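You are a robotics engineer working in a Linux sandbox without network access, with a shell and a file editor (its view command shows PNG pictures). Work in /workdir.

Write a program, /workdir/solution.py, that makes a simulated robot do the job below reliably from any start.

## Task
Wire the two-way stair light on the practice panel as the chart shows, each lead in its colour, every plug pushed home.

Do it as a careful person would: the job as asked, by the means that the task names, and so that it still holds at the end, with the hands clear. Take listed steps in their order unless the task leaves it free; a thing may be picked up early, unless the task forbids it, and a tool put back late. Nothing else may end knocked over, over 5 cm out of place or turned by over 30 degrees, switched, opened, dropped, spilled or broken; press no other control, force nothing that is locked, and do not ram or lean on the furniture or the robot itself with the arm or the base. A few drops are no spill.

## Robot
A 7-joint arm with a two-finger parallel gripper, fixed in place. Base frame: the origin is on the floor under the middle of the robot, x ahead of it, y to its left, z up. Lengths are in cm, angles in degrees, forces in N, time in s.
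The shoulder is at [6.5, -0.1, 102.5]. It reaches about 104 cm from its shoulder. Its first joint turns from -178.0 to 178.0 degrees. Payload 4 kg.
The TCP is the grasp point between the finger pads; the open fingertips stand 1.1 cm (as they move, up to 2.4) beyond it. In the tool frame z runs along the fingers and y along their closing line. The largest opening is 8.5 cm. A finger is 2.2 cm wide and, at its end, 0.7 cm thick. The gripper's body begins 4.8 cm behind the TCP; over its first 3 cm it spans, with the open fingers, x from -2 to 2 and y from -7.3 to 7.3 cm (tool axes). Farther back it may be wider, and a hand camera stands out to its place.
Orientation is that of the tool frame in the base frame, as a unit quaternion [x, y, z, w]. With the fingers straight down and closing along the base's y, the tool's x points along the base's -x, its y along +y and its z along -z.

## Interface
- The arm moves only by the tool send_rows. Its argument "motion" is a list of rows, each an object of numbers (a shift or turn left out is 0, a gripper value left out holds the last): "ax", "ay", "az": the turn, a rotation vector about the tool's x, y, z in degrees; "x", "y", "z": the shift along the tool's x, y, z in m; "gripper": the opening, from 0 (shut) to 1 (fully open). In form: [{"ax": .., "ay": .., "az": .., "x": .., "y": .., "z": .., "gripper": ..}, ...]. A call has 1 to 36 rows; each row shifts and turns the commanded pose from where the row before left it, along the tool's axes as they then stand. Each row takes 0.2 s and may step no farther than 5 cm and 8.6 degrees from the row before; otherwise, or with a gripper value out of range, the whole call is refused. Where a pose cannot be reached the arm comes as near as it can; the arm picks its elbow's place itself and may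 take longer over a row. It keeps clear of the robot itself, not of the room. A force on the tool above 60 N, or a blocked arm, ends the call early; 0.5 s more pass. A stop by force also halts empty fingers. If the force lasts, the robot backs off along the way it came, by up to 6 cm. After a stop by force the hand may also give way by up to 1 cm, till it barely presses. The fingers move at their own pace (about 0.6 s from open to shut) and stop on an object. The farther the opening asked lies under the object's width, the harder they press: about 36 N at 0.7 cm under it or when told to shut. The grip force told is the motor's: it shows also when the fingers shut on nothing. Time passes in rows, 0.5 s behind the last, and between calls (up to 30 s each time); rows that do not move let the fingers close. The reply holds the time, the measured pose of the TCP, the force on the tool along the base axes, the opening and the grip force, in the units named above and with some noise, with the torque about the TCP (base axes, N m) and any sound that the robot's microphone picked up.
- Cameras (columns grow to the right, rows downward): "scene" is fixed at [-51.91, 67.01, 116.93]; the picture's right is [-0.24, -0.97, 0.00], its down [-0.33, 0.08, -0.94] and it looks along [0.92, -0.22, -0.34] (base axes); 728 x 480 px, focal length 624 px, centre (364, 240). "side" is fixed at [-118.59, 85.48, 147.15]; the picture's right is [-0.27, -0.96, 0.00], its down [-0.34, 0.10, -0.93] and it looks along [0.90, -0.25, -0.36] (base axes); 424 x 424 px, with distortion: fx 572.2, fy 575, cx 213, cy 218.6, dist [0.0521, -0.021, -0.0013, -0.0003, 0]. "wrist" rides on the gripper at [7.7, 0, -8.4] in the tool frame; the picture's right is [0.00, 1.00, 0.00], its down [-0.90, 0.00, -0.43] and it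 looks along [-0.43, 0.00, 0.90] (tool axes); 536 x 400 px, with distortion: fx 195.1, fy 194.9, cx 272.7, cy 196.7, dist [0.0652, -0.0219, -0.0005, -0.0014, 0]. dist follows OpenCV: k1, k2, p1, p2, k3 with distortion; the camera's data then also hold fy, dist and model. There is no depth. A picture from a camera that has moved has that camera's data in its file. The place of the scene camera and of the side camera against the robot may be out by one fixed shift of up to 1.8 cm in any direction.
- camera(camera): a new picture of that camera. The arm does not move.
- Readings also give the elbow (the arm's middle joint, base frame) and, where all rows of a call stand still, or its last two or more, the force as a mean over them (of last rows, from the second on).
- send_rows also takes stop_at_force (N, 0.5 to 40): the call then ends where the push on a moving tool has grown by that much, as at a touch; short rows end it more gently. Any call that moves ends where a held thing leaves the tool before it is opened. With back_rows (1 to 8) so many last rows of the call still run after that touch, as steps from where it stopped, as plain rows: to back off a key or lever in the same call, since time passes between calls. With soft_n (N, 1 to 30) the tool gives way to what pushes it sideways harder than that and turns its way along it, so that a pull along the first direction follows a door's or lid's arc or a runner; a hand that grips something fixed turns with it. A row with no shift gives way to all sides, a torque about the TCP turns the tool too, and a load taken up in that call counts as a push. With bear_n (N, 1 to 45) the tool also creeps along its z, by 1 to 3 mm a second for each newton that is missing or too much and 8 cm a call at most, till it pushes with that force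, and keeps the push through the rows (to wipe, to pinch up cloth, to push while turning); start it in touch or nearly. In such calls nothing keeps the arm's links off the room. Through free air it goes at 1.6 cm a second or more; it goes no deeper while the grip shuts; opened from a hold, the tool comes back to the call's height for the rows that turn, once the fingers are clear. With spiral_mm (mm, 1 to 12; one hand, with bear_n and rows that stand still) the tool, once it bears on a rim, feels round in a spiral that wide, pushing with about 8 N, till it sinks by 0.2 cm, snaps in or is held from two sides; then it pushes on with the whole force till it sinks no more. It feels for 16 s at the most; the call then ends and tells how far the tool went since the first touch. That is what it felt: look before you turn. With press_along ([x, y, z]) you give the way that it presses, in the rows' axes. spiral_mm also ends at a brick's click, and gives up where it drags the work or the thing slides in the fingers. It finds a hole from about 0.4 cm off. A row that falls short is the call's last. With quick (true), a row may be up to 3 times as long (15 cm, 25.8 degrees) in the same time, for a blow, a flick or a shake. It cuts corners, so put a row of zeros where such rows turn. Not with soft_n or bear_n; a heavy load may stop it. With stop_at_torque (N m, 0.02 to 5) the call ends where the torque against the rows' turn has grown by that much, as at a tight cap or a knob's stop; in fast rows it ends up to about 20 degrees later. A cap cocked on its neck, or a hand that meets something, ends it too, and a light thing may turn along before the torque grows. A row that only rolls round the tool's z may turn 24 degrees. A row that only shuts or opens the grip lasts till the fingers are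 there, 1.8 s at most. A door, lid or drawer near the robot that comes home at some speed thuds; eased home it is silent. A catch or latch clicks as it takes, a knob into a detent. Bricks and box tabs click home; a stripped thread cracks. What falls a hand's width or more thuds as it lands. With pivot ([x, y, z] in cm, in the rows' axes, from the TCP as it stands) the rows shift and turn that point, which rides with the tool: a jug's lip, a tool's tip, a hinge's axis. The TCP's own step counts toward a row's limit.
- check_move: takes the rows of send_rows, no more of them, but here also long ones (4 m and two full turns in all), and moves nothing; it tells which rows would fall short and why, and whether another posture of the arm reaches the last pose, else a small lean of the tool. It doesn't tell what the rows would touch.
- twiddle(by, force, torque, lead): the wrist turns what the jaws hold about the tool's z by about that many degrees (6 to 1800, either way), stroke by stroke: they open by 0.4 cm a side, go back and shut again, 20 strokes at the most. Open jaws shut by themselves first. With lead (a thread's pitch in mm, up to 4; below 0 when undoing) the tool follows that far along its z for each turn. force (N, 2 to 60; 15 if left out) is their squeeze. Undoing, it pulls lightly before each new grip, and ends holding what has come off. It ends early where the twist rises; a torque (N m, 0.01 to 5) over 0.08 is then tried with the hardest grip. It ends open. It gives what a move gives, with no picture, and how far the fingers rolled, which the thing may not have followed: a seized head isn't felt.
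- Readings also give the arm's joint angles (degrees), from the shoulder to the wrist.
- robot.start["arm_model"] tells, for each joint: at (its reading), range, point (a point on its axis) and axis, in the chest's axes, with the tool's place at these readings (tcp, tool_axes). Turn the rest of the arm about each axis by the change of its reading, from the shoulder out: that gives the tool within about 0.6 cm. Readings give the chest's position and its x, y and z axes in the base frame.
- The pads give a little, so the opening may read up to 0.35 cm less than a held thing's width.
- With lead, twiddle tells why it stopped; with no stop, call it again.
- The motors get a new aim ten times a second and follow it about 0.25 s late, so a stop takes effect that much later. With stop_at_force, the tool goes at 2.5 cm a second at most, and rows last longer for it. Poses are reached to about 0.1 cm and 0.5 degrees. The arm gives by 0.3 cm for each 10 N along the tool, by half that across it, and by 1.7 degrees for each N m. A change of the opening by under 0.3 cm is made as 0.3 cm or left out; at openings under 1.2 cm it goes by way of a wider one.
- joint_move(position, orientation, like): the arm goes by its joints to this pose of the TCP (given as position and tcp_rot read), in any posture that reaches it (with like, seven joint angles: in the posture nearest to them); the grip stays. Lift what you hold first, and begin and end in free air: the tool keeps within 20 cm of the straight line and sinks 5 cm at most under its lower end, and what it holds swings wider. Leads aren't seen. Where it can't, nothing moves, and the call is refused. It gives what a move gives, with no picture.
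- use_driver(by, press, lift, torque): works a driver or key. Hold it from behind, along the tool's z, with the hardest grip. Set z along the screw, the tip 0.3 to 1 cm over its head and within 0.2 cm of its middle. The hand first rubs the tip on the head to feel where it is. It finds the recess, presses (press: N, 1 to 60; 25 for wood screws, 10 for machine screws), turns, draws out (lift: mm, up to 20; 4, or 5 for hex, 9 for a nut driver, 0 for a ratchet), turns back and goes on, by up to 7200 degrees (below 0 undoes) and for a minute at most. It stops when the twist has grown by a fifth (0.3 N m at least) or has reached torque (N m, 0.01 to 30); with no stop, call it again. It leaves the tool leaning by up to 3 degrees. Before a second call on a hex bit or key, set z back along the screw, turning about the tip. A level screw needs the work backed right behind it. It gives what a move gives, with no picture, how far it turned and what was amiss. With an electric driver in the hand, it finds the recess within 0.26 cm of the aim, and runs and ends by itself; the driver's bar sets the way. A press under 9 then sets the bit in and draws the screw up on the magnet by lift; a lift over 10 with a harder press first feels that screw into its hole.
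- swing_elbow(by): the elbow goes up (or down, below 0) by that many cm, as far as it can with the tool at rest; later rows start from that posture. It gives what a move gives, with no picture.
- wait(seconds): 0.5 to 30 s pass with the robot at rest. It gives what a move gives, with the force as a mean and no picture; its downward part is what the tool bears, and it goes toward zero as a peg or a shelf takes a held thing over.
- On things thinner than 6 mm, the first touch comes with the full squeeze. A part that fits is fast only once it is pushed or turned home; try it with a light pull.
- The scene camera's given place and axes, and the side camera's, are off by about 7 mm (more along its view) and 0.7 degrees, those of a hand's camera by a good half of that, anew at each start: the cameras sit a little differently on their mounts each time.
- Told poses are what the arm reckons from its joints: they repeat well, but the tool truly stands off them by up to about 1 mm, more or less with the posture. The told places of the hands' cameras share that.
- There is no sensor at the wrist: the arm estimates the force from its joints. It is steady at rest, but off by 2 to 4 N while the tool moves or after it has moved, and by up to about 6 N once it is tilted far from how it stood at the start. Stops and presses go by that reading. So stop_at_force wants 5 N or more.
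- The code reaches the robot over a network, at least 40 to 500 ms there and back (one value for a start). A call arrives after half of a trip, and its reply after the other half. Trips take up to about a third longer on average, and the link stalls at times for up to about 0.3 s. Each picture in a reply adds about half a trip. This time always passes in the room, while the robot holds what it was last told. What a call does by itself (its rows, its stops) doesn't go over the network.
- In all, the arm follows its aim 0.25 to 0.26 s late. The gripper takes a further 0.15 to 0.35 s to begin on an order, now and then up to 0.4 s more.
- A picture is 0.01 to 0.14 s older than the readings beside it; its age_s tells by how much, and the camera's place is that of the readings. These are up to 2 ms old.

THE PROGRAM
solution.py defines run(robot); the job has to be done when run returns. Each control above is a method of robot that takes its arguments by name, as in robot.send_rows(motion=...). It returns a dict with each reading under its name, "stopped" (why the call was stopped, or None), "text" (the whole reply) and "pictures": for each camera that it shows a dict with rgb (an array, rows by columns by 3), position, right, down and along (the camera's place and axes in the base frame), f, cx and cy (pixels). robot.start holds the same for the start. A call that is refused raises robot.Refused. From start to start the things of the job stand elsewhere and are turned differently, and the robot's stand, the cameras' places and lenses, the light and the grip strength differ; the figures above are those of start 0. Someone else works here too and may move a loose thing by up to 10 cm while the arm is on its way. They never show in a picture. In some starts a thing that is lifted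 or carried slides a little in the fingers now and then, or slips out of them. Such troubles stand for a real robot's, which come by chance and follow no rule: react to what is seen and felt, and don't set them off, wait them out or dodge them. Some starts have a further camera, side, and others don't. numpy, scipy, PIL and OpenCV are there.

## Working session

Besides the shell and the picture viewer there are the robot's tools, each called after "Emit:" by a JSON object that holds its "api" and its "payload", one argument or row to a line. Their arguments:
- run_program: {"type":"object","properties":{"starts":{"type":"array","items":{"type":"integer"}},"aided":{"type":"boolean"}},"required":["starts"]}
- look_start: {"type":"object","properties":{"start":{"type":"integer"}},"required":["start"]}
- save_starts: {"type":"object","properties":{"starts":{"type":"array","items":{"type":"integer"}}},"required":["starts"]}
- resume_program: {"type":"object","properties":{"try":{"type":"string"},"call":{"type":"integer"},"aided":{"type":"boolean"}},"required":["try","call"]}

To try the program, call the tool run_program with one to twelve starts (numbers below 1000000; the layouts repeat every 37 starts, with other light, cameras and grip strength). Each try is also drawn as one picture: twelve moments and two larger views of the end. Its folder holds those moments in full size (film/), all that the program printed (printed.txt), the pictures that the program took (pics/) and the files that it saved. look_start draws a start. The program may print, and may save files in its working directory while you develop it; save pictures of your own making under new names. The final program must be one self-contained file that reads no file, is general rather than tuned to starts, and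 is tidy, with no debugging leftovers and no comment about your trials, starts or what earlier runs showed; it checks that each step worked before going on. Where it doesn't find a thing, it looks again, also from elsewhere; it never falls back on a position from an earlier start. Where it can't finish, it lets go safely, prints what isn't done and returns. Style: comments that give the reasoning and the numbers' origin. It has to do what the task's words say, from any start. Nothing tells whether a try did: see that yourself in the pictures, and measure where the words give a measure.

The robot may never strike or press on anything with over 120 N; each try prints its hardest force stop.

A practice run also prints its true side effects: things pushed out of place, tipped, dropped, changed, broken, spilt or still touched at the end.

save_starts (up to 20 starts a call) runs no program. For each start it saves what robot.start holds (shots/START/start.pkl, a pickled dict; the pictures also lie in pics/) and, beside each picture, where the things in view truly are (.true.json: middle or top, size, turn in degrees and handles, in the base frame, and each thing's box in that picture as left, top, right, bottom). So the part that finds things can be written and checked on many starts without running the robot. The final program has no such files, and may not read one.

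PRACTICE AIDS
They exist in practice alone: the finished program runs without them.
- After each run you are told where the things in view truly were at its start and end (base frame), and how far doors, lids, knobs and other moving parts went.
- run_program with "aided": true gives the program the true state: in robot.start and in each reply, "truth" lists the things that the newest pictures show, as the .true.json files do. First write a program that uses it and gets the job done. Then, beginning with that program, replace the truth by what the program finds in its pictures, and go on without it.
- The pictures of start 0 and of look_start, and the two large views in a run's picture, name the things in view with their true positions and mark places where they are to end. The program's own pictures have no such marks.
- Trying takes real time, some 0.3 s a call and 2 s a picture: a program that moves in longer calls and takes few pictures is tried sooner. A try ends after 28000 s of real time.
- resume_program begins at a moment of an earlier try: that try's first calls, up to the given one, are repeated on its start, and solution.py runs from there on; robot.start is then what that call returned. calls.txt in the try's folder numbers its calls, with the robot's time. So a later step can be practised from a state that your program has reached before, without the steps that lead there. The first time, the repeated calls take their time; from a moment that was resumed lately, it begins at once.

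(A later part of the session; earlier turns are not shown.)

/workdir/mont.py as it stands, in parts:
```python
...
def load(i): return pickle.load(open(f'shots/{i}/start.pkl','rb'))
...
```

View /workdir/v/a.png

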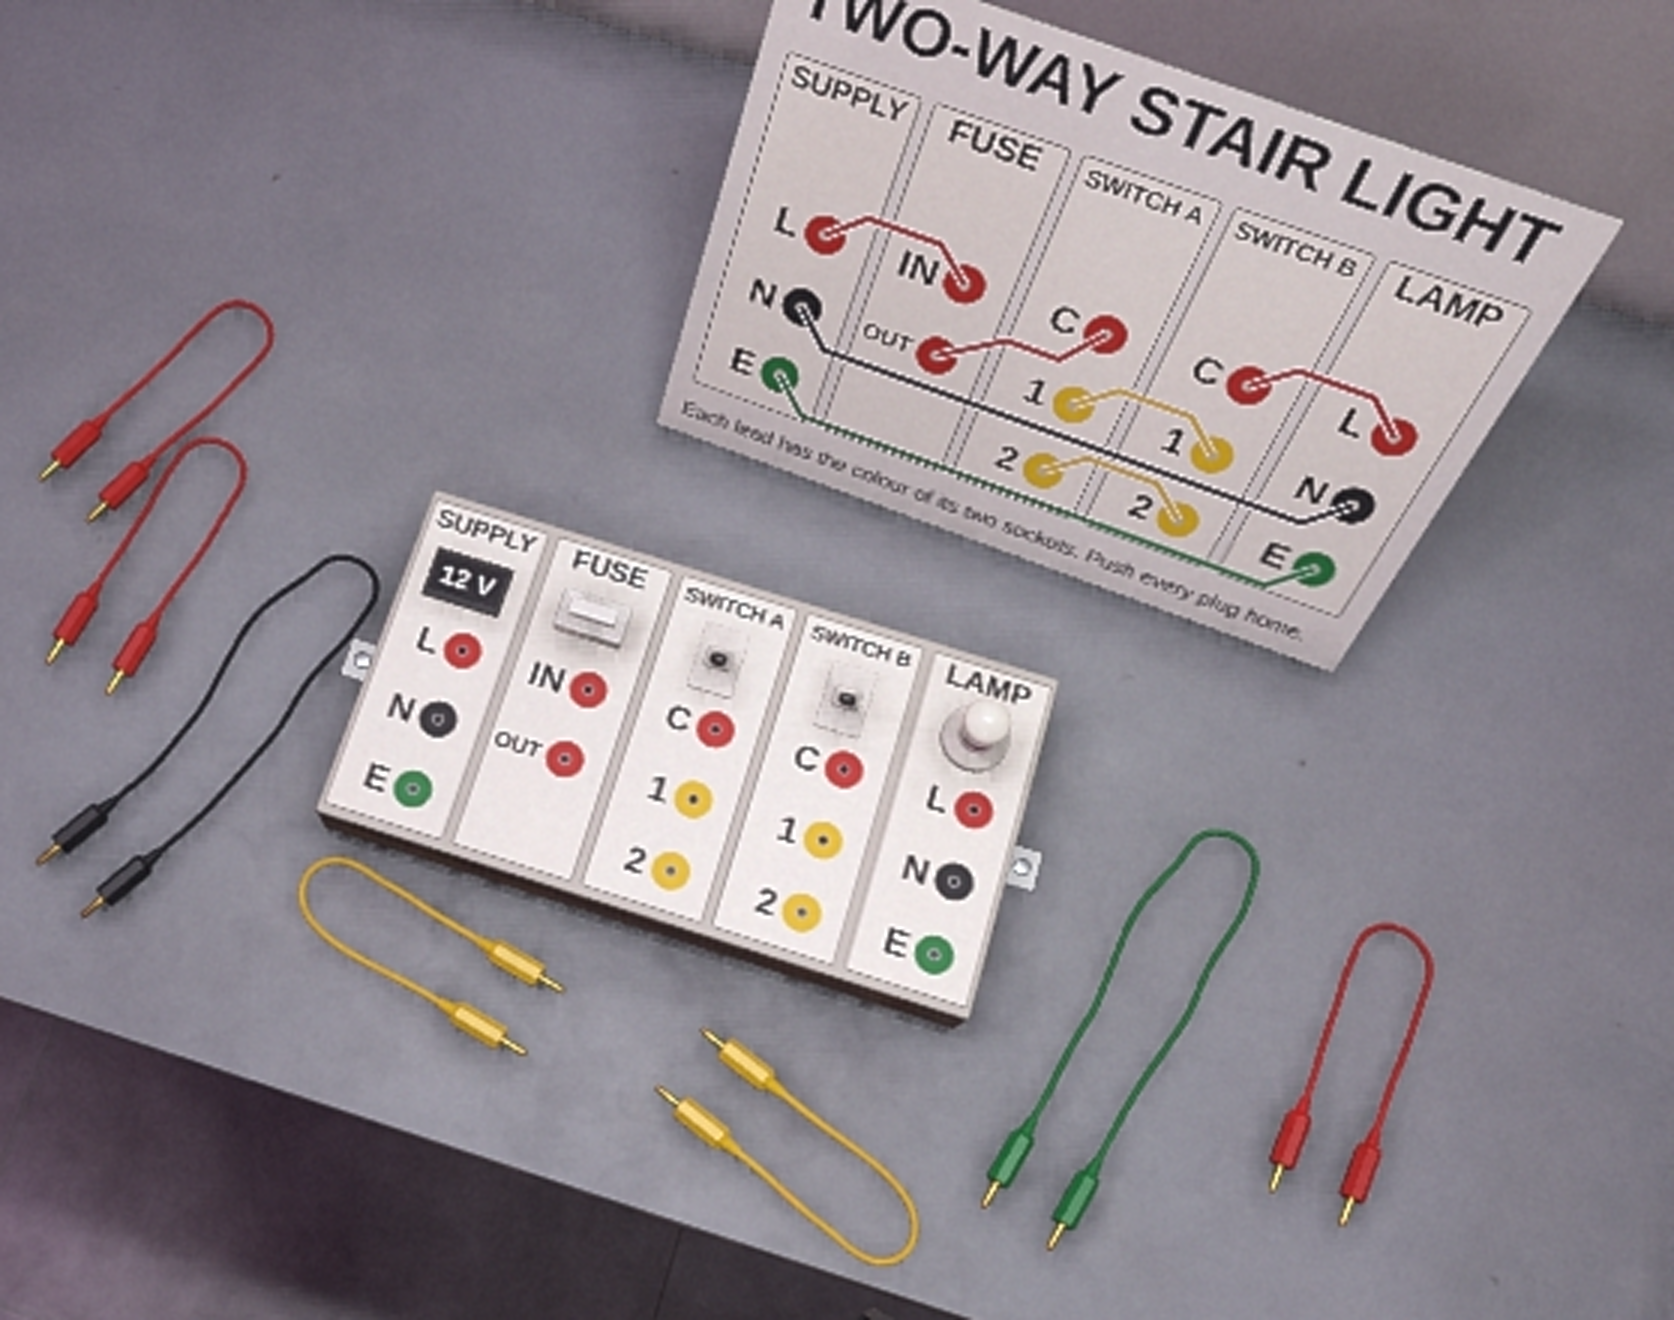

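```bash
cd /workdir; python3 - <<'E'
import pickle,cv2,numpy as np,json
for i in range(27):
  d=pickle.load(open(f'shots/{i}/start.pkl','rb'))
  P={}
  for c in ['scene','wrist','side']:
    for t in json.load(open(f'shots/{i}/pics/000_{c}.true.json'))['things']:
        if 'plug' in t['name']: P[tuple(t['centre'])]=t
  w=d['pictures']['wrist']
  print(i,w['f'],w['fy'],w['cx'],w['cy'],w['dist'][:2],' | ',' '.join('%s%.0f/%.1f/%d'%(t['name'][0],np.hypot(k[0]-6,k[1]),k[2],t['tilt']) for k,t in P.items()))
ims=[pickle.load(open(f'shots/{i}/start.pkl','rb'))['pictures']['wrist']['rgb'] for i in [0,2,5,6,9,13]]
cv2.imwrite('v/a.png',np.vstack([np.hstack(ims[:3]),np.hstack(ims[3:])])[...,::-1])
E
pip list 2>/dev/null | head -60; which gcc g++ cc
```

```text
0 195.1 194.9 272.7 196.7 [ 0.0652 -0.0219]  |  r60/74.6/90 r58/74.6/90 r79/74.6/90 r75/74.6/90 r63/74.6/90 r64/74.6/90 y48/74.6/90 y52/74.6/90 y47/74.6/90 y43/74.6/90
1 195.1 194.9 272.7 196.7 [ 0.0652 -0.0219]  |  r62/74.6/90 r62/74.6/90 r60/74.6/90 r58/74.6/90 r67/74.6/90 r69/74.6/90 y48/74.6/90 y52/74.6/90 y55/74.6/90 y52/74.6/90
2 195.1 194.9 272.7 196.7 [ 0.0652 -0.0219]  |  r64/74.6/90 r61/74.6/90 r75/74.6/90 r72/74.6/90 r69/74.6/90 r72/74.6/90 y43/74.6/90 y47/74.6/90 y49/74.6/90 y45/74.6/90
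3 195.1 194.9 272.7 196.7 [ 0.0652 -0.0219]  |  r58/74.6/90 r56/74.6/90 r61/74.6/90 r61/74.6/90 r56/74.6/90 r58/74.6/90 y37/74.6/90 y41/74.6/90 y44/74.6/90 y40/74.6/90
4 195.1 194.9 272.7 196.7 [ 0.0652 -0.0219]  |  r52/74.6/90 r49/74.6/90 r63/74.6/90 r62/74.6/90 r65/74.6/90 r68/74.6/90 y38/74.6/90 y42/74.6/90 y45/74.6/90 y41/74.6/90
5 195.1 194.9 272.7 196.7 [ 0.0652 -0.0219]  |  r62/74.6/90 r58/74.6/90 r76/74.6/90 r75/74.6/90 r63/74.6/90 r65/74.6/90 y43/74.6/90 y46/74.6/90 y48/74.6/90 y44/74.6/90
6 195.1 194.9 272.7 196.7 [ 0.0652 -0.0219]  |  r51/74.6/90 r47/74.6/90 r49/74.6/90 r47/74.6/90 r54/74.6/90 r57/74.6/90 y30/74.6/90 y34/74.6/90 y37/74.6/90 y34/74.6/90
7 195.1 194.9 272.7 196.7 [ 0.0652 -0.0219]  |  r53/74.6/90 r51/74.6/90 r72/74.6/90 r68/74.6/90 r63/74.6/90 r63/74.6/90 y33/74.6/90 y36/74.6/90 y35/74.6/90 y31/74.6/90
8 195.1 194.9 272.7 196.7 [ 0.0652 -0.0219]  |  r49/74.6/90 r48/74.6/90 r56/74.6/90 r54/74.6/90 r81/74.6/90 r85/74.6/90 y41/74.6/90 y45/74.6/90 y54/74.6/90 y50/74.6/90
9 195.1 194.9 272.7 196.7 [ 0.0652 -0.0219]  |  r49/74.7/88 r49/74.6/90 r58/74.9/98 r56/74.7/90 r66/74.6/90 r67/74.6/90 y30/74.6/90 y34/74.6/90 y39/74.6/90 y35/74.6/90
10 195.1 194.9 272.7 196.7 [ 0.0652 -0.0219]  |  r71/74.6/90 r71/74.6/90 r66/74.6/90 r63/74.6/90 r72/74.6/90 r71/74.6/90 y50/74.6/90 y53/74.6/90 y51/74.6/90 y47/74.6/90
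11 195.1 194.9 272.7 196.7 [ 0.0652 -0.0219]  |  r69/74.6/90 r68/74.6/90 r69/74.6/90 r65/74.6/90 r62/74.6/90 r62/74.6/90 y40/74.6/90 y43/74.6/90 y43/74.6/90 y39/74.6/90
12 195.1 194.9 272.7 196.7 [ 0.0652 -0.0219]  |  r70/74.6/90 r67/74.6/90 r63/74.6/90 r59/74.6/90 r70/74.6/90 r72/74.6/90 y43/74.6/90 y47/74.6/90 y46/74.6/90 y42/74.6/90
13 195.1 194.9 272.7 196.7 [ 0.0652 -0.0219]  |  r68/74.6/90 r64/74.6/90 r58/74.6/90 r56/74.6/90 r68/74.6/90 r68/74.6/90 y37/74.6/90 y41/74.6/90 y42/74.6/90 y38/74.6/90
14 195.1 194.9 272.7 196.7 [ 0.0652 -0.0219]  |  r62/74.6/90 r59/74.6/90 r51/74.6/90 r47/74.6/90 r67/74.6/90 r68/74.6/90 y39/74.6/90 y43/74.6/90 y43/74.6/90 y39/74.6/90
15 195.1 194.9 272.7 196.7 [ 0.0652 -0.0219]  |  r62/74.6/90 r59/74.6/90 r79/74.6/90 r75/74.6/90 r66/74.6/90 r67/74.6/90 y37/74.6/90 y41/74.6/90 y45/74.6/90 y42/74.6/90
16 195.1 194.9 272.7 196.7 [ 0.0652 -0.0219]  |  r52/74.7/88 r51/74.6/90 r55/74.6/90 r51/74.6/90 r63/74.7/89 r66/74.7/90 y37/74.6/90 y41/74.6/90 y49/74.6/90 y47/74.6/90
17 195.1 194.9 272.7 196.7 [ 0.0652 -0.0219]  |  r59/74.6/90 r58/74.6/90 r63/74.6/90 r60/74.6/90 r71/74.6/90 r73/74.6/90 y44/74.6/90 y47/74.6/90 y45/74.6/90 y41/74.6/90
18 195.1 194.9 272.7 196.7 [ 0.0652 -0.0219]  |  r74/74.6/90 r75/74.6/90 r77/74.6/90 r75/74.6/90 r66/74.6/90 r66/74.6/90 y44/74.6/90 y48/74.6/90 y51/74.6/90 y47/74.6/90
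19 195.1 194.9 272.7 196.7 [ 0.0652 -0.0219]  |  r69/74.6/90 r67/74.6/90 r59/74.6/90 r58/74.6/90 r75/74.6/90 r76/74.6/90 y44/74.6/90 y48/74.6/90 y48/74.6/90 y45/74.6/90
20 195.1 194.9 272.7 196.7 [ 0.0652 -0.0219]  |  r62/74.6/90 r60/74.6/90 r55/74.6/90 r54/74.6/90 r80/74.6/90 r83/74.6/90 y48/74.6/90 y52/74.6/90 y60/74.6/90 y56/74.6/90
21 195.1 194.9 272.7 196.7 [ 0.0652 -0.0219]  |  r74/74.6/90 r70/74.6/90 r79/74.6/90 r76/74.6/90 r65/74.6/90 r69/74.6/90 y49/74.6/90 y53/74.6/90 y49/74.6/90 y45/74.6/90
22 195.1 194.9 272.7 196.7 [ 0.0652 -0.0219]  |  r57/74.6/90 r54/74.6/90 r71/74.6/90 r68/74.6/90 r72/74.6/90 r73/74.6/90 y46/74.6/90 y50/74.6/90 y45/74.6/90 y42/74.6/90
23 195.1 194.9 272.7 196.7 [ 0.0652 -0.0219]  |  r48/74.6/90 r46/74.6/90 r63/74.6/90 r59/74.6/90 r54/74.6/90 r56/74.6/90 y32/74.6/90 y36/74.6/90 y35/74.6/90 y31/74.6/90
24 195.1 194.9 272.7 196.7 [ 0.0652 -0.0219]  |  r48/74.6/90 r47/74.6/90 r63/74.6/90 r62/74.6/90 r59/74.6/90 r62/74.6/90 y38/74.6/90 y42/74.6/90 y41/74.6/90 y37/74.6/90
25 195.1 194.9 272.7 196.7 [ 0.0652 -0.0219]  |  r52/74.6/90 r52/74.6/90 r61/74.6/90 r61/74.6/90 r64/74.6/90 r66/74.6/90 y42/74.6/90 y46/74.6/90 y48/74.6/90 y44/74.6/90
26 195.1 194.9 272.7 196.7 [ 0.0652 -0.0219]  |  r59/74.6/90 r57/74.6/90 r67/74.6/90 r66/74.6/90 r59/74.6/90 r64/74.7/87 y36/74.6/90 y39/74.6/90 y40/74.6/90 y36/74.6/90which: no gcc in (/usr/local/sbin:/usr/local/bin:/usr/sbin:/usr/bin:/sbin:/bin)
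which: no g++ in (/usr/local/sbin:/usr/local/bin:/usr/sbin:/usr/bin:/sbin:/bin)
which: no cc in (/usr/local/sbin:/usr/local/bin:/usr/sbin:/usr/bin:/sbin:/bin)
```

View /workdir/v/a.png

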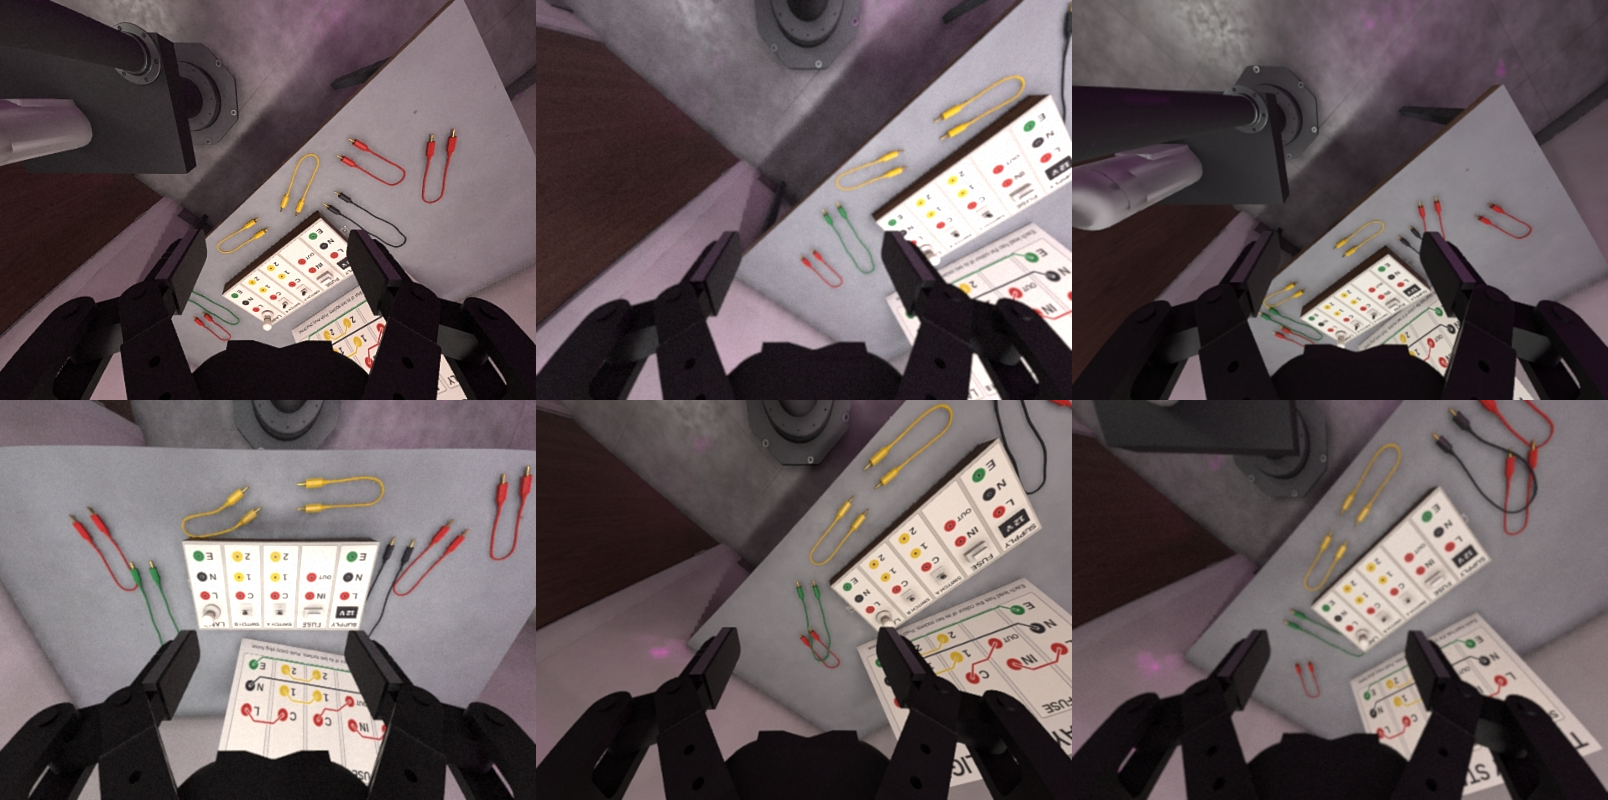

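```bash
mkdir -p /workdir/dev && cd /workdir/dev && cat > lib0.py <<'E'
import numpy as np, cv2, pickle, time
from scipy.spatial.transform import Rotation as Rot
np.set_printoptions(precision=2, suppress=True, linewidth=160)
UP=np.array([0,0,1.])
def unit(v):
    v=np.asarray(v,float); return v/np.linalg.norm(v)
def hd(az): return np.array([np.cos(np.radians(az)),np.sin(np.radians(az)),0])
def rot(axis,deg): return Rot.from_rotvec(unit(axis)*np.radians(deg)).as_matrix()
def frame(xaz,lean=0):
    "tool down with x (camera side) at azimuth xaz, z leaned toward x by lean"
    x=hd(xaz); z=-UP; R=np.c_[x,np.cross(z,x),z]
    return R@rot([0,1,0],lean)
class Arm:
    def __init__(s,robot):
        s.r=robot; s.last=robot.start; s.log=[]; s.n=0; s.g=1.0
    @property
    def p(s): return np.array(s.last['position'],float)
    @property
    def R(s): return Rot.from_quat(s.last['tcp_rot']).as_matrix()
    def keep(s,tag,rep):
        s.last=rep
        d={k:v for k,v in rep.items() if k not in('arm_model',)}
        d['tag']=tag; s.log.append(d)
        print(len(s.log)-1,tag,'t',rep['t'],'p',rep['position'],'F',rep['contact_force'],'M',rep['moment'],'w',rep['grip_width'],rep['grip_force'],'q',rep['joint angles'],'stop',rep['stopped'],list(rep.get('pictures',{}) or {}), 'real %.1f'%(time.time()-T0))
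        return rep
    def rows(s,p,R,step=3,turn=6,p0=None,R0=None):
        p0=s.p if p0 is None else p0; R0=s.R if R0 is None else R0
        rv=Rot.from_matrix(R0.T@R).as_rotvec(degrees=True)
        n=int(max(1,np.ceil(np.linalg.norm(p-p0)/step),np.ceil(np.linalg.norm(rv)/turn)))
        out=[]; Rc=R0
        for i in range(n):
            d=Rc.T@(p-p0)/n/100
            out.append(dict(x=d[0],y=d[1],z=d[2],ax=rv[0]/n,ay=rv[1]/n,az=rv[2]/n))
            Rc=Rc@Rot.from_rotvec(rv/n,degrees=True).as_matrix()
        return [{k:float(v) for k,v in r.items()} for r in out]
    def go(s,p,R=None,step=3,turn=6,tag='go',**kw):
        R=s.R if R is None else R
        rows=s.rows(np.array(p,float),R,step,turn)
        for i in range(0,len(rows),36):
            s.keep(tag,s.r.send_rows(motion=rows[i:i+36],**kw))
        print('   err',s.p-p,Rot.from_matrix(R.T@s.R).as_rotvec(degrees=True))
    def jm(s,p,R,like=None):
        kw={} if like is None else {'like':list(like)}
        s.keep('jm',s.r.joint_move(position=[float(v) for v in p],orientation=[float(v) for v in Rot.from_matrix(R).as_quat()],**kw))
    def grip(s,cm):
        s.keep('grip',s.r.send_rows(motion=[{'gripper':cm/8.5}]))
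    def cam(s,c='wrist',tag=''):
        return s.keep('cam '+c+' '+tag,s.r.camera(camera=c))
    def save(s):
        pickle.dump(s.log,open('log.pkl','wb'))
T0=time.time()
E
cat > e1.py <<'E'
def run(robot):
    A=Arm(robot)
    try: body(robot,A)
    finally: A.save()
def body(robot,A):
    A.keep('start',robot.start)
    tr=[t for t in robot.start['truth'] if t['name']=='yellow patch plug']
    print(tr)
    c=np.mean([t['centre'] for t in tr],0); az=np.degrees(np.arctan2(c[1],c[0]-6))
    pc=c+hd(az)*14
    A.jm([c[0],c[1],102],frame(az),like=[az,20,0,85,0,75,0])
    print(A.last['text'])
    A.cam()
    A.go(np.r_[c[:2]+hd(az)[:2]*5,92],frame(az,15)); print(A.last['text']); A.cam()
    A.go(np.r_[c[:2]+hd(az)[:2]*10,86],frame(az,20)); A.cam()
    A.go(np.r_[c[:2]+hd(az)[:2]*8,92],frame(az+50,0)); A.cam()
    A.go(np.r_[c[:2]+hd(az)[:2]*8,92],frame(az-50,0)); A.cam()
    t=min(tr,key=lambda t:np.hypot(t['centre'][0]-6,t['centre'][1]))
    pin=t['yaw']-90
    print('plug',t,'pin az',pin)
    R=frame(pin+180,-20)
    g=np.array(t['centre'])-hd(pin)*0.3
    tcp=g-R[:,2]*2.0
    A.go(tcp+UP*14,R); A.cam()
    A.grip(3.0)
    A.go(tcp+UP*4,R); A.cam()
    A.go(tcp+UP*1,R); A.cam()
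    A.go(tcp-UP*1,R,step=0.3,stop_at_force=6); print(A.last['text']); A.cam()
    A.go(A.p+UP*0.2,R)
    A.grip(0); A.cam(); A.cam('scene')
    A.go(A.p+UP*8,R); A.cam(); A.cam('scene')
    A.go(A.p+UP*12,R); A.cam('scene')
    A.go(A.p,R@rot([0,1,0],90)); A.cam(); A.cam('scene')
    A.go(A.p+UP*6); A.cam(); A.cam('scene')
    print(A.last.get('truth'))
E
cat lib0.py e1.py > ../solution.py
```

```text
(no output)
```

Emit:
{"api": "run_program", "payload": {
  "starts": [14],
  "aided": true
}}

```text
start 14: the program crashed; ended at 7 s after 2 calls; force stops 0; side effects: none; picture: runs/003_start14/film.png
truly, at the start (base frame, cm): red patch lead middle [32.1, 61.5, 74.3]; red patch plug middle [23.4, 59.7, 74.6], turned -65.0 degrees; red patch plug middle [25.1, 56.1, 74.6], turned -65.0 degrees; red patch lead middle [19.8, 54.0, 74.3]; red patch plug middle [13.1, 50.4, 74.6], turned -67.0 degrees; red patch plug middle [14.6, 46.7, 74.6], turned -67.0 degrees; red patch lead middle [80.2, 13.6, 74.3]; red patch plug middle [71.6, 11.7, 74.6], turned -64.0 degrees; red patch plug middle [73.3, 8.1, 74.6], turned -64.0 degrees; yellow patch lead middle [28.1, 37.4, 74.3]; yellow patch plug middle [31.8, 29.9, 74.6], turned 40.0 degrees; yellow patch plug middle [34.8, 32.5, 74.6], turned 40.0 degrees; yellow patch lead middle [47.4, 14.6, 74.3]; yellow patch plug middle [43.3, 21.8, 74.6], turned -137.0 degrees; yellow patch plug middle [40.4, 19.1, 74.6], turned -137.0 degrees; black patch lead middle [27.8, 48.7, 74.3]
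truly, at the end (base frame, cm): red patch lead middle [32.1, 61.5, 74.3]; red patch plug middle [23.4, 59.7, 74.6], turned -65.0 degrees; red patch plug middle [25.1, 56.1, 74.6], turned -65.0 degrees; red patch lead middle [19.8, 54.0, 74.3]; red patch plug middle [13.1, 50.4, 74.6], turned -67.0 degrees; red patch plug middle [14.6, 46.7, 74.6], turned -67.0 degrees; red patch lead middle [80.2, 13.6, 74.3]; red patch plug middle [71.6, 11.7, 74.6], turned -64.0 degrees; red patch plug middle [73.3, 8.1, 74.6], turned -64.0 degrees; yellow patch lead middle [28.1, 37.4, 74.3]; yellow patch plug middle [31.8, 29.9, 74.6], turned 40.0 degrees; yellow patch plug middle [34.8, 32.5, 74.6], turned 40.0 degrees; yellow patch lead middle [47.4, 14.6, 74.3]; yellow patch plug middle [43.3, 21.8, 74.6], turned -137.0 degrees; yellow patch plug middle [40.4, 19.1, 74.6], turned -137.0 degrees; black patch lead middle [27.8, 48.7, 74.3]
0 start t 0.0 p [23.63, 39.44, 103.64] F [0.0, 0.0, 0.0] M [0.0, 0.0, 0.0] w 8.53 0.1 q [65.7, 17.7, 0.1, 87.0, -0.1, 75.3, 114.3] stop None ['scene', 'wrist', 'side'] real 0.1
[{'name': 'yellow patch plug', 'centre': [31.8, 29.9, 74.6], 'size': [1.3, 1.3, 5.6], 'yaw': 40.0, 'tilt': 90, 'foot_top_z': [74.0, 75.3]}, {'name': 'yellow patch plug', 'centre': [34.8, 32.5, 74.6], 'size': [1.3, 1.3, 5.6], 'yaw': 40.0, 'tilt': 90, 'foot_top_z': [74.0, 75.3]}, {'name': 'yellow patch plug', 'centre': [43.3, 21.8, 74.6], 'size': [1.3, 1.3, 5.6], 'yaw': -137.0, 'tilt': 90, 'foot_top_z': [74.0, 75.3]}, {'name': 'yellow patch plug', 'centre': [40.4, 19.1, 74.6], 'size': [1.3, 1.3, 5.6], 'yaw': -137.0, 'tilt': 90, 'foot_top_z': [74.0, 75.3]}]
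1 jm t 6.6 p [37.57, 25.8, 102.02] F [-0.2, 1.1, 0.7] M [-0.19, 0.2, -0.13] w 8.53 0.0 q [34.8, 15.3, -5.6, 93.5, 1.7, 71.1, -1.6] stop None [] real 3.3
t: 6.6
position: [37.57, 25.8, 102.02]
tcp_rot: [0.942, 0.335, 0.001, 0.001]
contact_force: [-0.2, 1.1, 0.7]
moment: [-0.19, 0.2, -0.13]
grip_width: 8.53
grip_force: 0.0
joint angles: [34.8, 15.3, -5.6, 93.5, 1.7, 71.1, -1.6]
elbow: [15.39, 5.89, 143.09]
chest position: [-0.0, 0.0, 102.46]
chest axes: [[1.0, 0.0, 0.0], [0.0, 1.0, 0.0], [0.0, 0.0, 1.0]]
Traceback (most recent call last):
  File "solution.py", line 54, in run
    try: body(robot,A)
         ~~~~^^^^^^^^^
  File "solution.py", line 64, in body
    A.cam()
    ~~~~~^^
  File "solution.py", line 48, in cam
    return s.keep('cam '+c+' '+tag,s.r.camera(camera=c))
           ~~~~~~^^^^^^^^^^^^^^^^^^^^^^^^^^^^^^^^^^^^^^^
  File "solution.py", line 24, in keep
    print(len(s.log)-1,tag,'t',rep['t'],'p',rep['position'],'F',rep['contact_force'],'M',rep['moment'],'w',rep['grip_width'],rep['grip_force'],'q',rep['joint angles'],'stop',rep['stopped'],list(rep.get('pictures',{}) or {}), 'real %.1f'%(time.time()-T0))
                               ~~~^^^^^
KeyError: 't'
```

```bash
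cd /workdir/dev && python3 - <<'E'
s=open('lib0.py').read()
s=s.replace("""        s.last=rep
        d={k:v for k,v in rep.items() if k not in('arm_model',)}
""","""        if 'position' in rep: s.last=rep
        else:
            if s.n==0: print(rep.keys(),rep['text']); s.n=1
            rep={**s.last,**rep}
        d={k:v for k,v in rep.items() if k not in('arm_model',)}
""")
open('lib0.py','w').write(s)
E
cat lib0.py e1.py > ../solution.py
```

```text
(no output)
```

Emit:
{"api": "run_program", "payload": {
  "starts": [14],
  "aided": true
}}

```text
start 14: the program ran to its end; ended at 35 s after 34 calls; force stops 0; side effects: sw lead yellow4 b is still touched; picture: runs/004_start14/film.png
truly, at the start (base frame, cm): red patch lead middle [32.1, 61.5, 74.3]; red patch plug middle [23.4, 59.7, 74.6], turned -65.0 degrees; red patch plug middle [25.1, 56.1, 74.6], turned -65.0 degrees; red patch lead middle [19.8, 54.0, 74.3]; red patch plug middle [13.1, 50.4, 74.6], turned -67.0 degrees; red patch plug middle [14.6, 46.7, 74.6], turned -67.0 degrees; red patch lead middle [80.2, 13.6, 74.3]; red patch plug middle [71.6, 11.7, 74.6], turned -64.0 degrees; red patch plug middle [73.3, 8.1, 74.6], turned -64.0 degrees; yellow patch lead middle [28.1, 37.4, 74.3]; yellow patch plug middle [31.8, 29.9, 74.6], turned 40.0 degrees; yellow patch plug middle [34.8, 32.5, 74.6], turned 40.0 degrees; yellow patch lead middle [47.4, 14.6, 74.3]; yellow patch plug middle [43.3, 21.8, 74.6], turned -137.0 degrees; yellow patch plug middle [40.4, 19.1, 74.6], turned -137.0 degrees; black patch lead middle [27.8, 48.7, 74.3]
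truly, at the end (base frame, cm): red patch lead middle [32.1, 61.5, 74.3]; red patch plug middle [23.4, 59.7, 74.6], turned -65.0 degrees; red patch plug middle [25.1, 56.1, 74.6], turned -65.0 degrees; red patch lead middle [19.8, 54.0, 74.3]; red patch plug middle [13.1, 50.4, 74.6], turned -67.0 degrees; red patch plug middle [14.6, 46.7, 74.6], turned -67.0 degrees; red patch lead middle [80.2, 13.6, 74.3]; red patch plug middle [71.6, 11.7, 74.6], turned -64.0 degrees; red patch plug middle [73.3, 8.1, 74.6], turned -64.0 degrees; yellow patch lead middle [28.1, 37.4, 74.3]; yellow patch plug middle [31.8, 29.9, 74.6], turned 40.0 degrees; yellow patch plug middle [34.8, 32.5, 74.6], turned 40.0 degrees; yellow patch lead middle [46.6, 14.2, 99.8]; yellow patch plug middle [46.8, 15.6, 87.3], turned 127.0 degrees; yellow patch plug middle [42.6, 16.9, 101.8], turned -137.0 degrees; black patch lead middle [27.8, 48.7, 74.3]
[-0.07, 0.04, -0.47] w 1.28 28.7 q [82.8, 33.3, 20.0, 109.0, 52.8, 80.8, -139.7] stop None ['scene'] real 34.7
[{'name': 'red patch lead', 'centre': [32.1, 61.5, 74.3], 'corners': [[25.8, 60.8, 74.6], [27.5, 57.2, 74.6], [37.0, 62.2, 74.2], [35.9, 65.0, 74.2]], 'top_z': 74.7}, {'name': 'red patch plug', 'centre': [23.4, 59.7, 74.6], 'size': [1.3, 1.3, 5.6], 'yaw': -65.0, 'tilt': 90, 'foot_top_z': [74.0, 75.3]}, {'name': 'red patch plug', 'centre': [25.1, 56.1, 74.6], 'size': [1.3, 1.3, 5.6], 'yaw': -65.0, 'tilt': 90, 'foot_top_z': [74.0, 75.3]}, {'name': 'red patch lead', 'centre': [19.8, 54.0, 74.3], 'corners': [[20.6, 59.3, 74.2], [15.5, 51.4, 74.6], [17.0, 47.7, 74.6], [22.9, 57.5, 74.2]], 'top_z': 74.7}, {'name': 'red patch plug', 'centre': [13.1, 50.4, 74.6], 'size': [1.3, 1.3, 5.6], 'yaw': -67.0, 'tilt': 90, 'foot_top_z': [74.0, 75.3]},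 {'name': 'red patch plug', 'centre': [14.6, 46.7, 74.6], 'size': [1.3, 1.3, 5.6], 'yaw': -67.0, 'tilt': 90, 'foot_top_z': [74.0, 75.3]}, {'name': 'red patch lead', 'centre': [80.2, 13.6, 74.3], 'corners': [[74.0, 12.8, 74.6], [75.7, 9.2, 74.6], [85.2, 14.4, 74.2], [84.0, 17.1, 74.2]], 'top_z': 74.7}, {'name': 'red patch plug', 'centre': [71.6, 11.7, 74.6], 'size': [1.3, 1.3, 5.6], 'yaw': -64.0, 'tilt': 90, 'foot_top_z': [74.0, 75.3]}, {'name': 'red patch plug', 'centre': [73.3, 8.1, 74.6], 'size': [1.3, 1.3, 5.6], 'yaw': -64.0, 'tilt': 90, 'foot_top_z': [74.0, 75.3]}, {'name': 'yellow patch lead', 'centre': [28.1, 37.4, 74.3], 'corners': [[24.5, 39.9, 74.2], [30.1, 31.9, 74.6], [33.1, 34.5, 74.6], [26.7, 41.7, 74.2]], 'top_z': 74.7}, {'name': 'yellow patch plug', 'centre': [31.8, 29.9, 74.6], 'size': [1.3, 1.3, 5.6], 'yaw': 40.0, 'tilt': 90, 'foot_top_z': [74.0, 75.3]}, {'name': 'yellow patch plug', 'centre': [34.8, 32.5, 74.6], 'size': [1.3, 1.3, 5.6], 'yaw': 40.0, 'tilt': 90, 'foot_top_z': [74.0, 75.3]}, {'name': 'yellow patch lead', 'centre': [47.0, 14.4, 100.0], 'corners': [[42.6, 16.9, 104.9], [42.6, 16.9, 104.9], [48.6, 12.2, 101.7], [49.0, 12.8, 99.2]], 'top_z': 106.5}, {'name': 'yellow patch plug', 'centre': [47.7, 15.9, 87.7], 'size': [1.3, 1.3, 5.6], 'yaw': 132.0, 'tilt': 8, 'foot_top_z': [84.8, 90.5]}, {'name': 'yellow patch plug', 'centre': [42.6, 16.9, 101.8], 'size': [1.3, 1.3, 5.6], 'yaw': -137.0, 'tilt': 1, 'foot_top_z': [99.0, 104.6]}, {'name': 'black patch lead', 'centre': [27.8, 48.7, 74.3], 'corners': [[33.2, 56.3, 74.2], [19.1, 43.0, 74.6], [21.5, 39.8, 74.6], [35.3, 54.4, 74.2]], 'top_z': 74.7}]
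```

```bash
cd /workdir/runs/004_start14; ls . pics film; grep -v "^\[{" printed.txt | cut -c1-230 | grep -v "^[a-z_ ]*: " 
```

```text
.:
calls.txt
film
film.png
log.pkl
pics
printed.txt
solution.py

film:
00_0s.png
01_7s.png
02_12s.png
03_18s.png
04_24s.png
05_27s.png
06_27s.png
07_28s.png
08_30s.png
09_34s.png
10_35s.png
11_35s.png

pics:
000_scene.json
000_scene.png
000_side.json
000_side.png
000_wrist.json
000_wrist.png
003_wrist.json
003_wrist.png
005_wrist.json
005_wrist.png
007_wrist.json
007_wrist.png
010_wrist.json
010_wrist.png
012_wrist.json
012_wrist.png
015_wrist.json
015_wrist.png
018_wrist.json
018_wrist.png
020_wrist.json
020_wrist.png
023_wrist.json
023_wrist.png
026_wrist.json
026_wrist.png
027_scene.json
027_scene.png
029_wrist.json
029_wrist.png
030_scene.json
030_scene.png
032_scene.json
032_scene.png
034_wrist.json
034_wrist.png
035_scene.json
035_scene.png
037_wrist.json
037_wrist.png
038_scene.json
038_scene.png
0 start t 0.0 p [23.63, 39.44, 103.64] F [0.0, 0.0, 0.0] M [0.0, 0.0, 0.0] w 8.53 0.1 q [65.7, 17.7, 0.1, 87.0, -0.1, 75.3, 114.3] stop None ['scene', 'wrist', 'side'] real 0.1
1 jm t 6.6 p [37.53, 25.81, 102.01] F [0.0, 1.2, 0.7] M [-0.2, 0.25, -0.11] w 8.53 0.0 q [34.8, 15.5, -5.5, 93.3, 1.4, 71.4, -1.2] stop None [] real 3.1
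dict_keys(['stopped', 'text', 'taken', 'truth', 'pictures']) taken
2 cam wrist  t 6.6 p [37.53, 25.81, 102.01] F [0.0, 1.2, 0.7] M [-0.2, 0.25, -0.11] w 8.53 0.0 q [34.8, 15.5, -5.5, 93.3, 1.4, 71.4, -1.2] stop None ['wrist'] real 3.9
3 go t 8.2 p [41.49, 29.03, 92.04] F [1.3, -1.1, 0.1] M [0.21, 0.25, -0.21] w 8.53 0.2 q [35.2, 19.3, -5.2, 111.0, 3.6, 34.6, -3.3] stop None [] real 4.8
   err [0.04 0.04 0.04] [-0.18  0.19  0.01]
joints allow a turn about the tool's z of: [240.0, -240.0]
4 cam wrist  t 8.2 p [41.49, 29.03, 92.04] F [1.3, -1.1, 0.1] M [0.21, 0.25, -0.21] w 8.53 0.2 q [35.2, 19.3, -5.2, 111.0, 3.6, 34.6, -3.3] stop None ['wrist'] real 5.4
5 go t 9.6 p [45.39, 32.22, 85.94] F [1.5, -0.9, 2.0] M [0.16, 0.37, -0.01] w 8.53 0.0 q [36.2, 29.1, -3.8, 111.4, 5.0, 19.7, -4.5] stop None [] real 6.0
   err [ 0.07  0.06 -0.06] [ 0.23 -0.11  0.06]
6 cam wrist  t 9.6 p [45.39, 32.22, 85.94] F [1.5, -0.9, 2.0] M [0.16, 0.37, -0.01] w 8.53 0.0 q [36.2, 29.1, -3.8, 111.4, 5.0, 19.7, -4.5] stop None ['wrist'] real 6.7
7 go t 12.1 p [43.76, 30.76, 92.0] F [1.3, 0.1, -0.6] M [0.09, 0.3, -0.12] w 8.53 0.0 q [25.4, 32.6, -21.5, 88.8, 13.0, 61.0, 39.1] stop None [] real 7.9
   err [-0.01 -0.13  0.  ] [0.   0.16 0.17]
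8 cam wrist  t 12.1 p [43.76, 30.76, 92.0] F [1.3, 0.1, -0.6] M [0.09, 0.3, -0.12] w 8.53 0.0 q [25.4, 32.6, -21.5, 88.8, 13.0, 61.0, 39.1] stop None ['wrist'] real 8.6
9 go t 16.2 p [43.76, 30.94, 92.03] F [0.2, -0.6, 1.5] M [0.18, 0.17, -0.1] w 8.53 0.1 q [41.7, 30.7, 3.7, 89.3, -1.9, 60.0, -48.2] stop None [] real 10.5
   err [-0.01  0.05  0.03] [-0.08  0.35 -0.17]
10 cam wrist  t 16.2 p [43.76, 30.94, 92.03] F [0.2, -0.6, 1.5] M [0.18, 0.17, -0.1] w 8.53 0.1 q [41.7, 30.7, 3.7, 89.3, -1.9, 60.0, -48.2] stop None ['wrist'] real 11.1
plug {'name': 'yellow patch plug', 'centre': [40.4, 19.1, 74.6], 'size': [1.3, 1.3, 5.6], 'yaw': -137.0, 'tilt': 90, 'foot_top_z': [74.0, 75.3]} pin az -227.0
11 go t 18.2 p [41.0, 18.44, 90.57] F [1.0, -0.6, 2.0] M [0.16, 0.25, 0.07] w 8.53 0.0 q [18.7, 27.6, 6.7, 102.4, -22.9, 62.9, -46.9] stop None [] real 12.1
   err [-0.07  0.06  0.09] [-0.16 -0.13  0.33]
12 cam wrist  t 18.2 p [41.0, 18.44, 90.57] F [1.0, -0.6, 2.0] M [0.16, 0.25, 0.07] w 8.53 0.0 q [18.7, 27.6, 6.7, 102.4, -22.9, 62.9, -46.9] stop None ['wrist'] real 12.8
13 grip t 19.9 p [41.03, 18.44, 90.52] F [1.7, 0.0, 1.9] M [0.08, 0.37, 0.11] w 2.96 0.1 q [18.8, 27.7, 6.7, 102.4, -22.8, 62.9, -46.9] stop None [] real 13.5
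14 go t 21.5 p [41.07, 18.35, 80.45] F [2.0, 0.4, 2.1] M [-0.01, 0.18, 0.05] w 2.96 0.0 q [16.9, 38.1, 4.2, 107.9, -27.1, 47.7, -39.6] stop None [] real 14.2
   err [-0.   -0.03 -0.03] [-0.11  0.08  0.06]
15 cam wrist  t 21.5 p [41.07, 18.35, 80.45] F [2.0, 0.4, 2.1] M [-0.01, 0.18, 0.05] w 2.96 0.0 q [16.9, 38.1, 4.2, 107.9, -27.1, 47.7, -39.6] stop None ['wrist'] real 14.9
16 go t 22.4 p [41.03, 18.39, 77.48] F [1.8, -0.3, 1.0] M [0.2, 0.29, 0.02] w 2.96 0.1 q [15.6, 41.7, 2.8, 108.8, -28.9, 43.4, -36.8] stop None [] real 15.3
   err [-0.04  0.01  0.  ] [ 0.24 -0.21 -0.11]
17 cam wrist  t 22.4 p [41.03, 18.39, 77.48] F [1.8, -0.3, 1.0] M [0.2, 0.29, 0.02] w 2.96 0.1 q [15.6, 41.7, 2.8, 108.8, -28.9, 43.4, -36.8] stop None ['wrist'] real 15.9
18 go t 24.3 p [41.15, 18.38, 76.57] F [1.3, -0.3, 1.8] M [0.15, 0.21, 0.02] w 2.96 0.0 q [15.8, 42.9, 2.7, 108.7, -29.1, 42.4, -36.6] stop stopped in row 6: the force on the tool changed by as much as was asked; the commanded pos
   err [ 0.08 -0.    1.09] [0.14 0.09 0.01]
joints allow a turn about the tool's z of: [170.0, -300.0]
stopped in row 6: the force on the tool changed by as much as was asked; the commanded pose now lies on the row's line, as far along as the tool got
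19 cam wrist  t 24.3 p [41.15, 18.38, 76.57] F [1.3, -0.3, 1.8] M [0.15, 0.21, 0.02] w 2.96 0.0 q [15.8, 42.9, 2.7, 108.7, -29.1, 42.4, -36.6] stop None ['wrist'] real 17.5
20 go t 25.2 p [41.12, 18.4, 76.83] F [0.1, -0.6, 0.0] M [0.24, 0.09, -0.06] w 2.96 0.1 q [15.9, 42.5, 2.8, 108.8, -29.0, 42.6, -36.7] stop None [] real 17.9
   err [-0.03  0.02  0.06] [0.14 0.09 0.01]
21 grip t 26.6 p [41.12, 18.4, 76.79] F [2.4, -0.6, 0.4] M [0.24, 0.36, 0.02] w 1.28 29.2 q [15.8, 42.6, 2.7, 108.8, -29.1, 42.5, -36.7] stop None [] real 19.0
22 cam wrist  t 26.6 p [41.12, 18.4, 76.79] F [2.4, -0.6, 0.4] M [0.24, 0.36, 0.02] w 1.28 29.2 q [15.8, 42.6, 2.7, 108.8, -29.1, 42.5, -36.7] stop None ['wrist'] real 19.6
23 cam scene  t 26.6 p [41.12, 18.4, 76.79] F [2.4, -0.6, 0.4] M [0.24, 0.36, 0.02] w 1.28 29.2 q [15.8, 42.6, 2.7, 108.8, -29.1, 42.5, -36.7] stop None ['scene'] real 20.2
24 go t 28.1 p [41.09, 18.33, 84.82] F [1.1, 0.0, -0.7] M [0.08, 0.27, -0.01] w 1.28 28.6 q [17.5, 33.3, 5.3, 105.8, -25.1, 54.4, -42.3] stop None [] real 22.0
   err [-0.03 -0.07  0.03] [-0.28 -0.14 -0.38]
25 cam wrist  t 28.1 p [41.09, 18.33, 84.82] F [1.1, 0.0, -0.7] M [0.08, 0.27, -0.01] w 1.28 28.6 q [17.5, 33.3, 5.3, 105.8, -25.1, 54.4, -42.3] stop None ['wrist'] real 22.6
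26 cam scene  t 28.1 p [41.09, 18.33, 84.82] F [1.1, 0.0, -0.7] M [0.08, 0.27, -0.01] w 1.28 28.6 q [17.5, 33.3, 5.3, 105.8, -25.1, 54.4, -42.3] stop None ['scene'] real 23.2
27 go t 29.9 p [41.14, 18.38, 96.81] F [1.7, 0.8, -0.7] M [0.0, 0.32, 0.05] w 1.28 28.5 q [19.2, 22.6, 7.2, 96.8, -20.7, 72.5, -51.3] stop None [] real 25.3
   err [ 0.05  0.05 -0.01] [-0.13  0.25  0.28]
28 cam scene  t 29.9 p [41.14, 18.38, 96.81] F [1.7, 0.8, -0.7] M [0.0, 0.32, 0.05] w 1.28 28.5 q [19.2, 22.6, 7.2, 96.8, -20.7, 72.5, -51.3] stop None ['scene'] real 25.9
29 go t 33.6 p [41.18, 18.44, 96.84] F [2.5, 1.1, -1.5] M [-0.07, 0.13, -0.48] w 1.28 28.8 q [82.1, 40.8, 19.3, 111.1, 52.4, 74.9, -147.0] stop None [] real 30.6
   err [0.04 0.06 0.03] [0.19 0.11 0.19]
30 cam wrist  t 33.6 p [41.18, 18.44, 96.84] F [2.5, 1.1, -1.5] M [-0.07, 0.13, -0.48] w 1.28 28.8 q [82.1, 40.8, 19.3, 111.1, 52.4, 74.9, -147.0] stop None ['wrist'] real 31.3
31 cam scene  t 33.6 p [41.18, 18.44, 96.84] F [2.5, 1.1, -1.5] M [-0.07, 0.13, -0.48] w 1.28 28.8 q [82.1, 40.8, 19.3, 111.1, 52.4, 74.9, -147.0] stop None ['scene'] real 32.1
32 go t 34.9 p [41.16, 18.4, 102.8] F [1.7, -0.2, -3.0] M [-0.07, 0.04, -0.47] w 1.28 28.7 q [82.8, 33.3, 20.0, 109.0, 52.8, 80.8, -139.7] stop None [] real 33.4
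   err [-0.02 -0.04 -0.04] [ 0.1  -0.24 -0.12]
33 cam wrist  t 34.9 p [41.16, 18.4, 102.8] F [1.7, -0.2, -3.0] M [-0.07, 0.04, -0.47] w 1.28 28.7 q [82.8, 33.3, 20.0, 109.0, 52.8, 80.8, -139.7] stop None ['wrist'] real 33.9
34 cam scene  t 34.9 p [41.16, 18.4, 102.8] F [1.7, -0.2, -3.0] M [-0.07, 0.04, -0.47] w 1.28 28.7 q [82.8, 33.3, 20.0, 109.0, 52.8, 80.8, -139.7] stop None ['scene'] real 34.7
```

View /workdir/runs/004_start14/film.png

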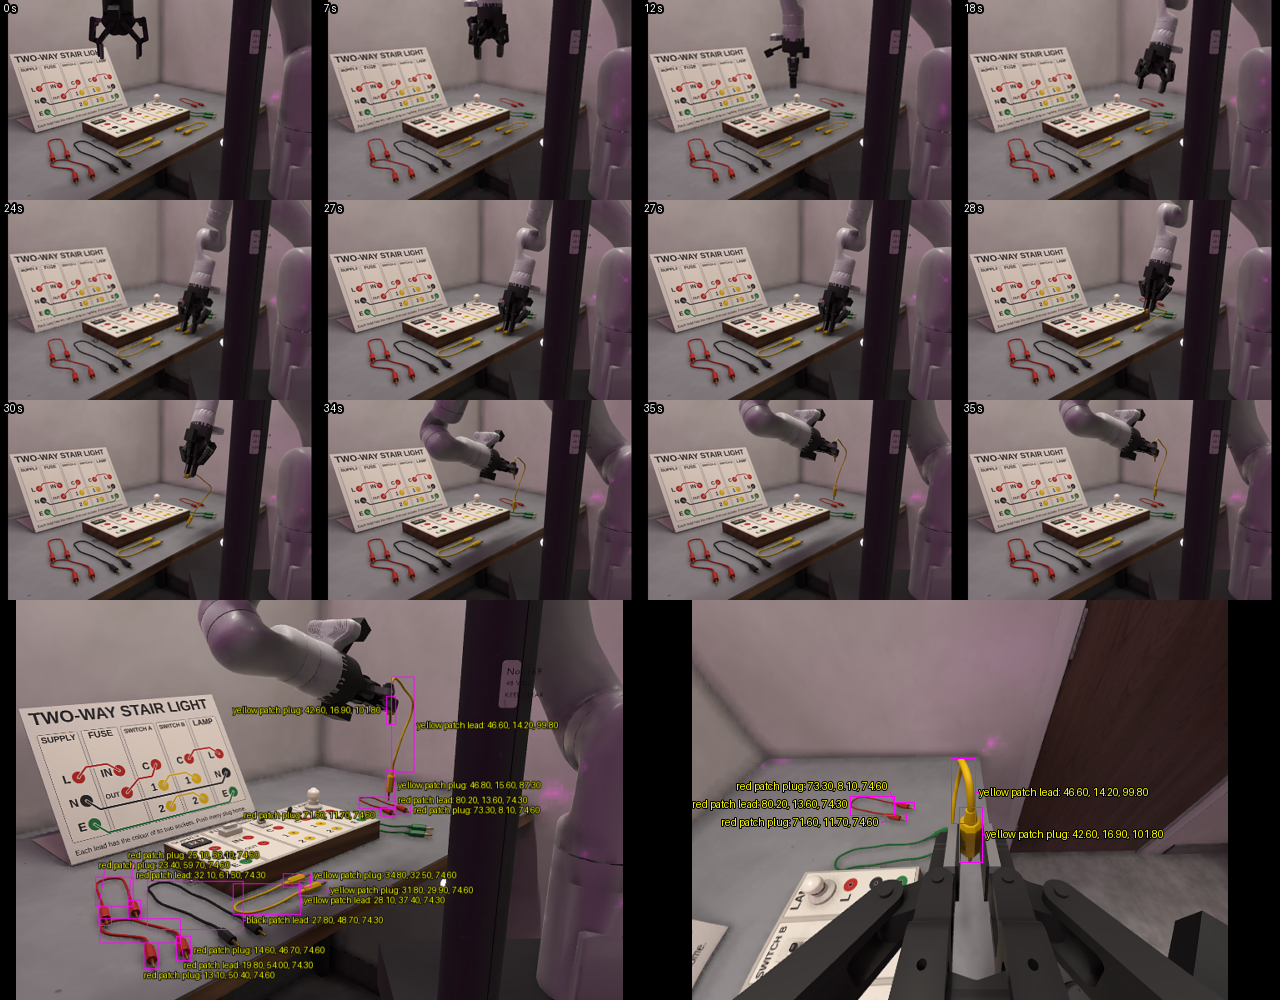

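```bash
cd /workdir; cat > mo.py <<'E'
import sys,cv2,numpy as np
# mo.py out cols scale [crop x0,y0,x1,y1] files...
out,cols,sc=sys.argv[1],int(sys.argv[2]),float(sys.argv[3]); fs=sys.argv[4:]
crop=None
if ',' in fs[0]: crop=[int(v) for v in fs[0].split(',')]; fs=fs[1:]
ims=[]
for f in fs:
    im=cv2.imread(f)
    if crop: im=im[crop[1]:crop[3],crop[0]:crop[2]]
    im=cv2.resize(im,None,fx=sc,fy=sc,interpolation=cv2.INTER_CUBIC if sc>1 else cv2.INTER_AREA)
    cv2.putText(im,f.split('/')[-1][:-4],(3,14),0,.5,(0,255,255),1); ims.append(im)
h=max(i.shape[0] for i in ims); w=max(i.shape[1] for i in ims)
rows=-(-len(ims)//cols); M=np.zeros((rows*h,cols*w,3),np.uint8)
for k,i in enumerate(ims): M[k//cols*h:k//cols*h+i.shape[0],k%cols*w:k%cols*w+i.shape[1]]=i
cv2.imwrite(out,M)
E
P=runs/004_start14/pics; python3 mo.py v/a.png 3 1 $P/0{03,05,07,10,15,18,23,26,34}_wrist.png; python3 mo.py v/b.png 3 2 380,60,650,400 $P/0{27,30,32}_scene.png
```

```text
(no output)
```

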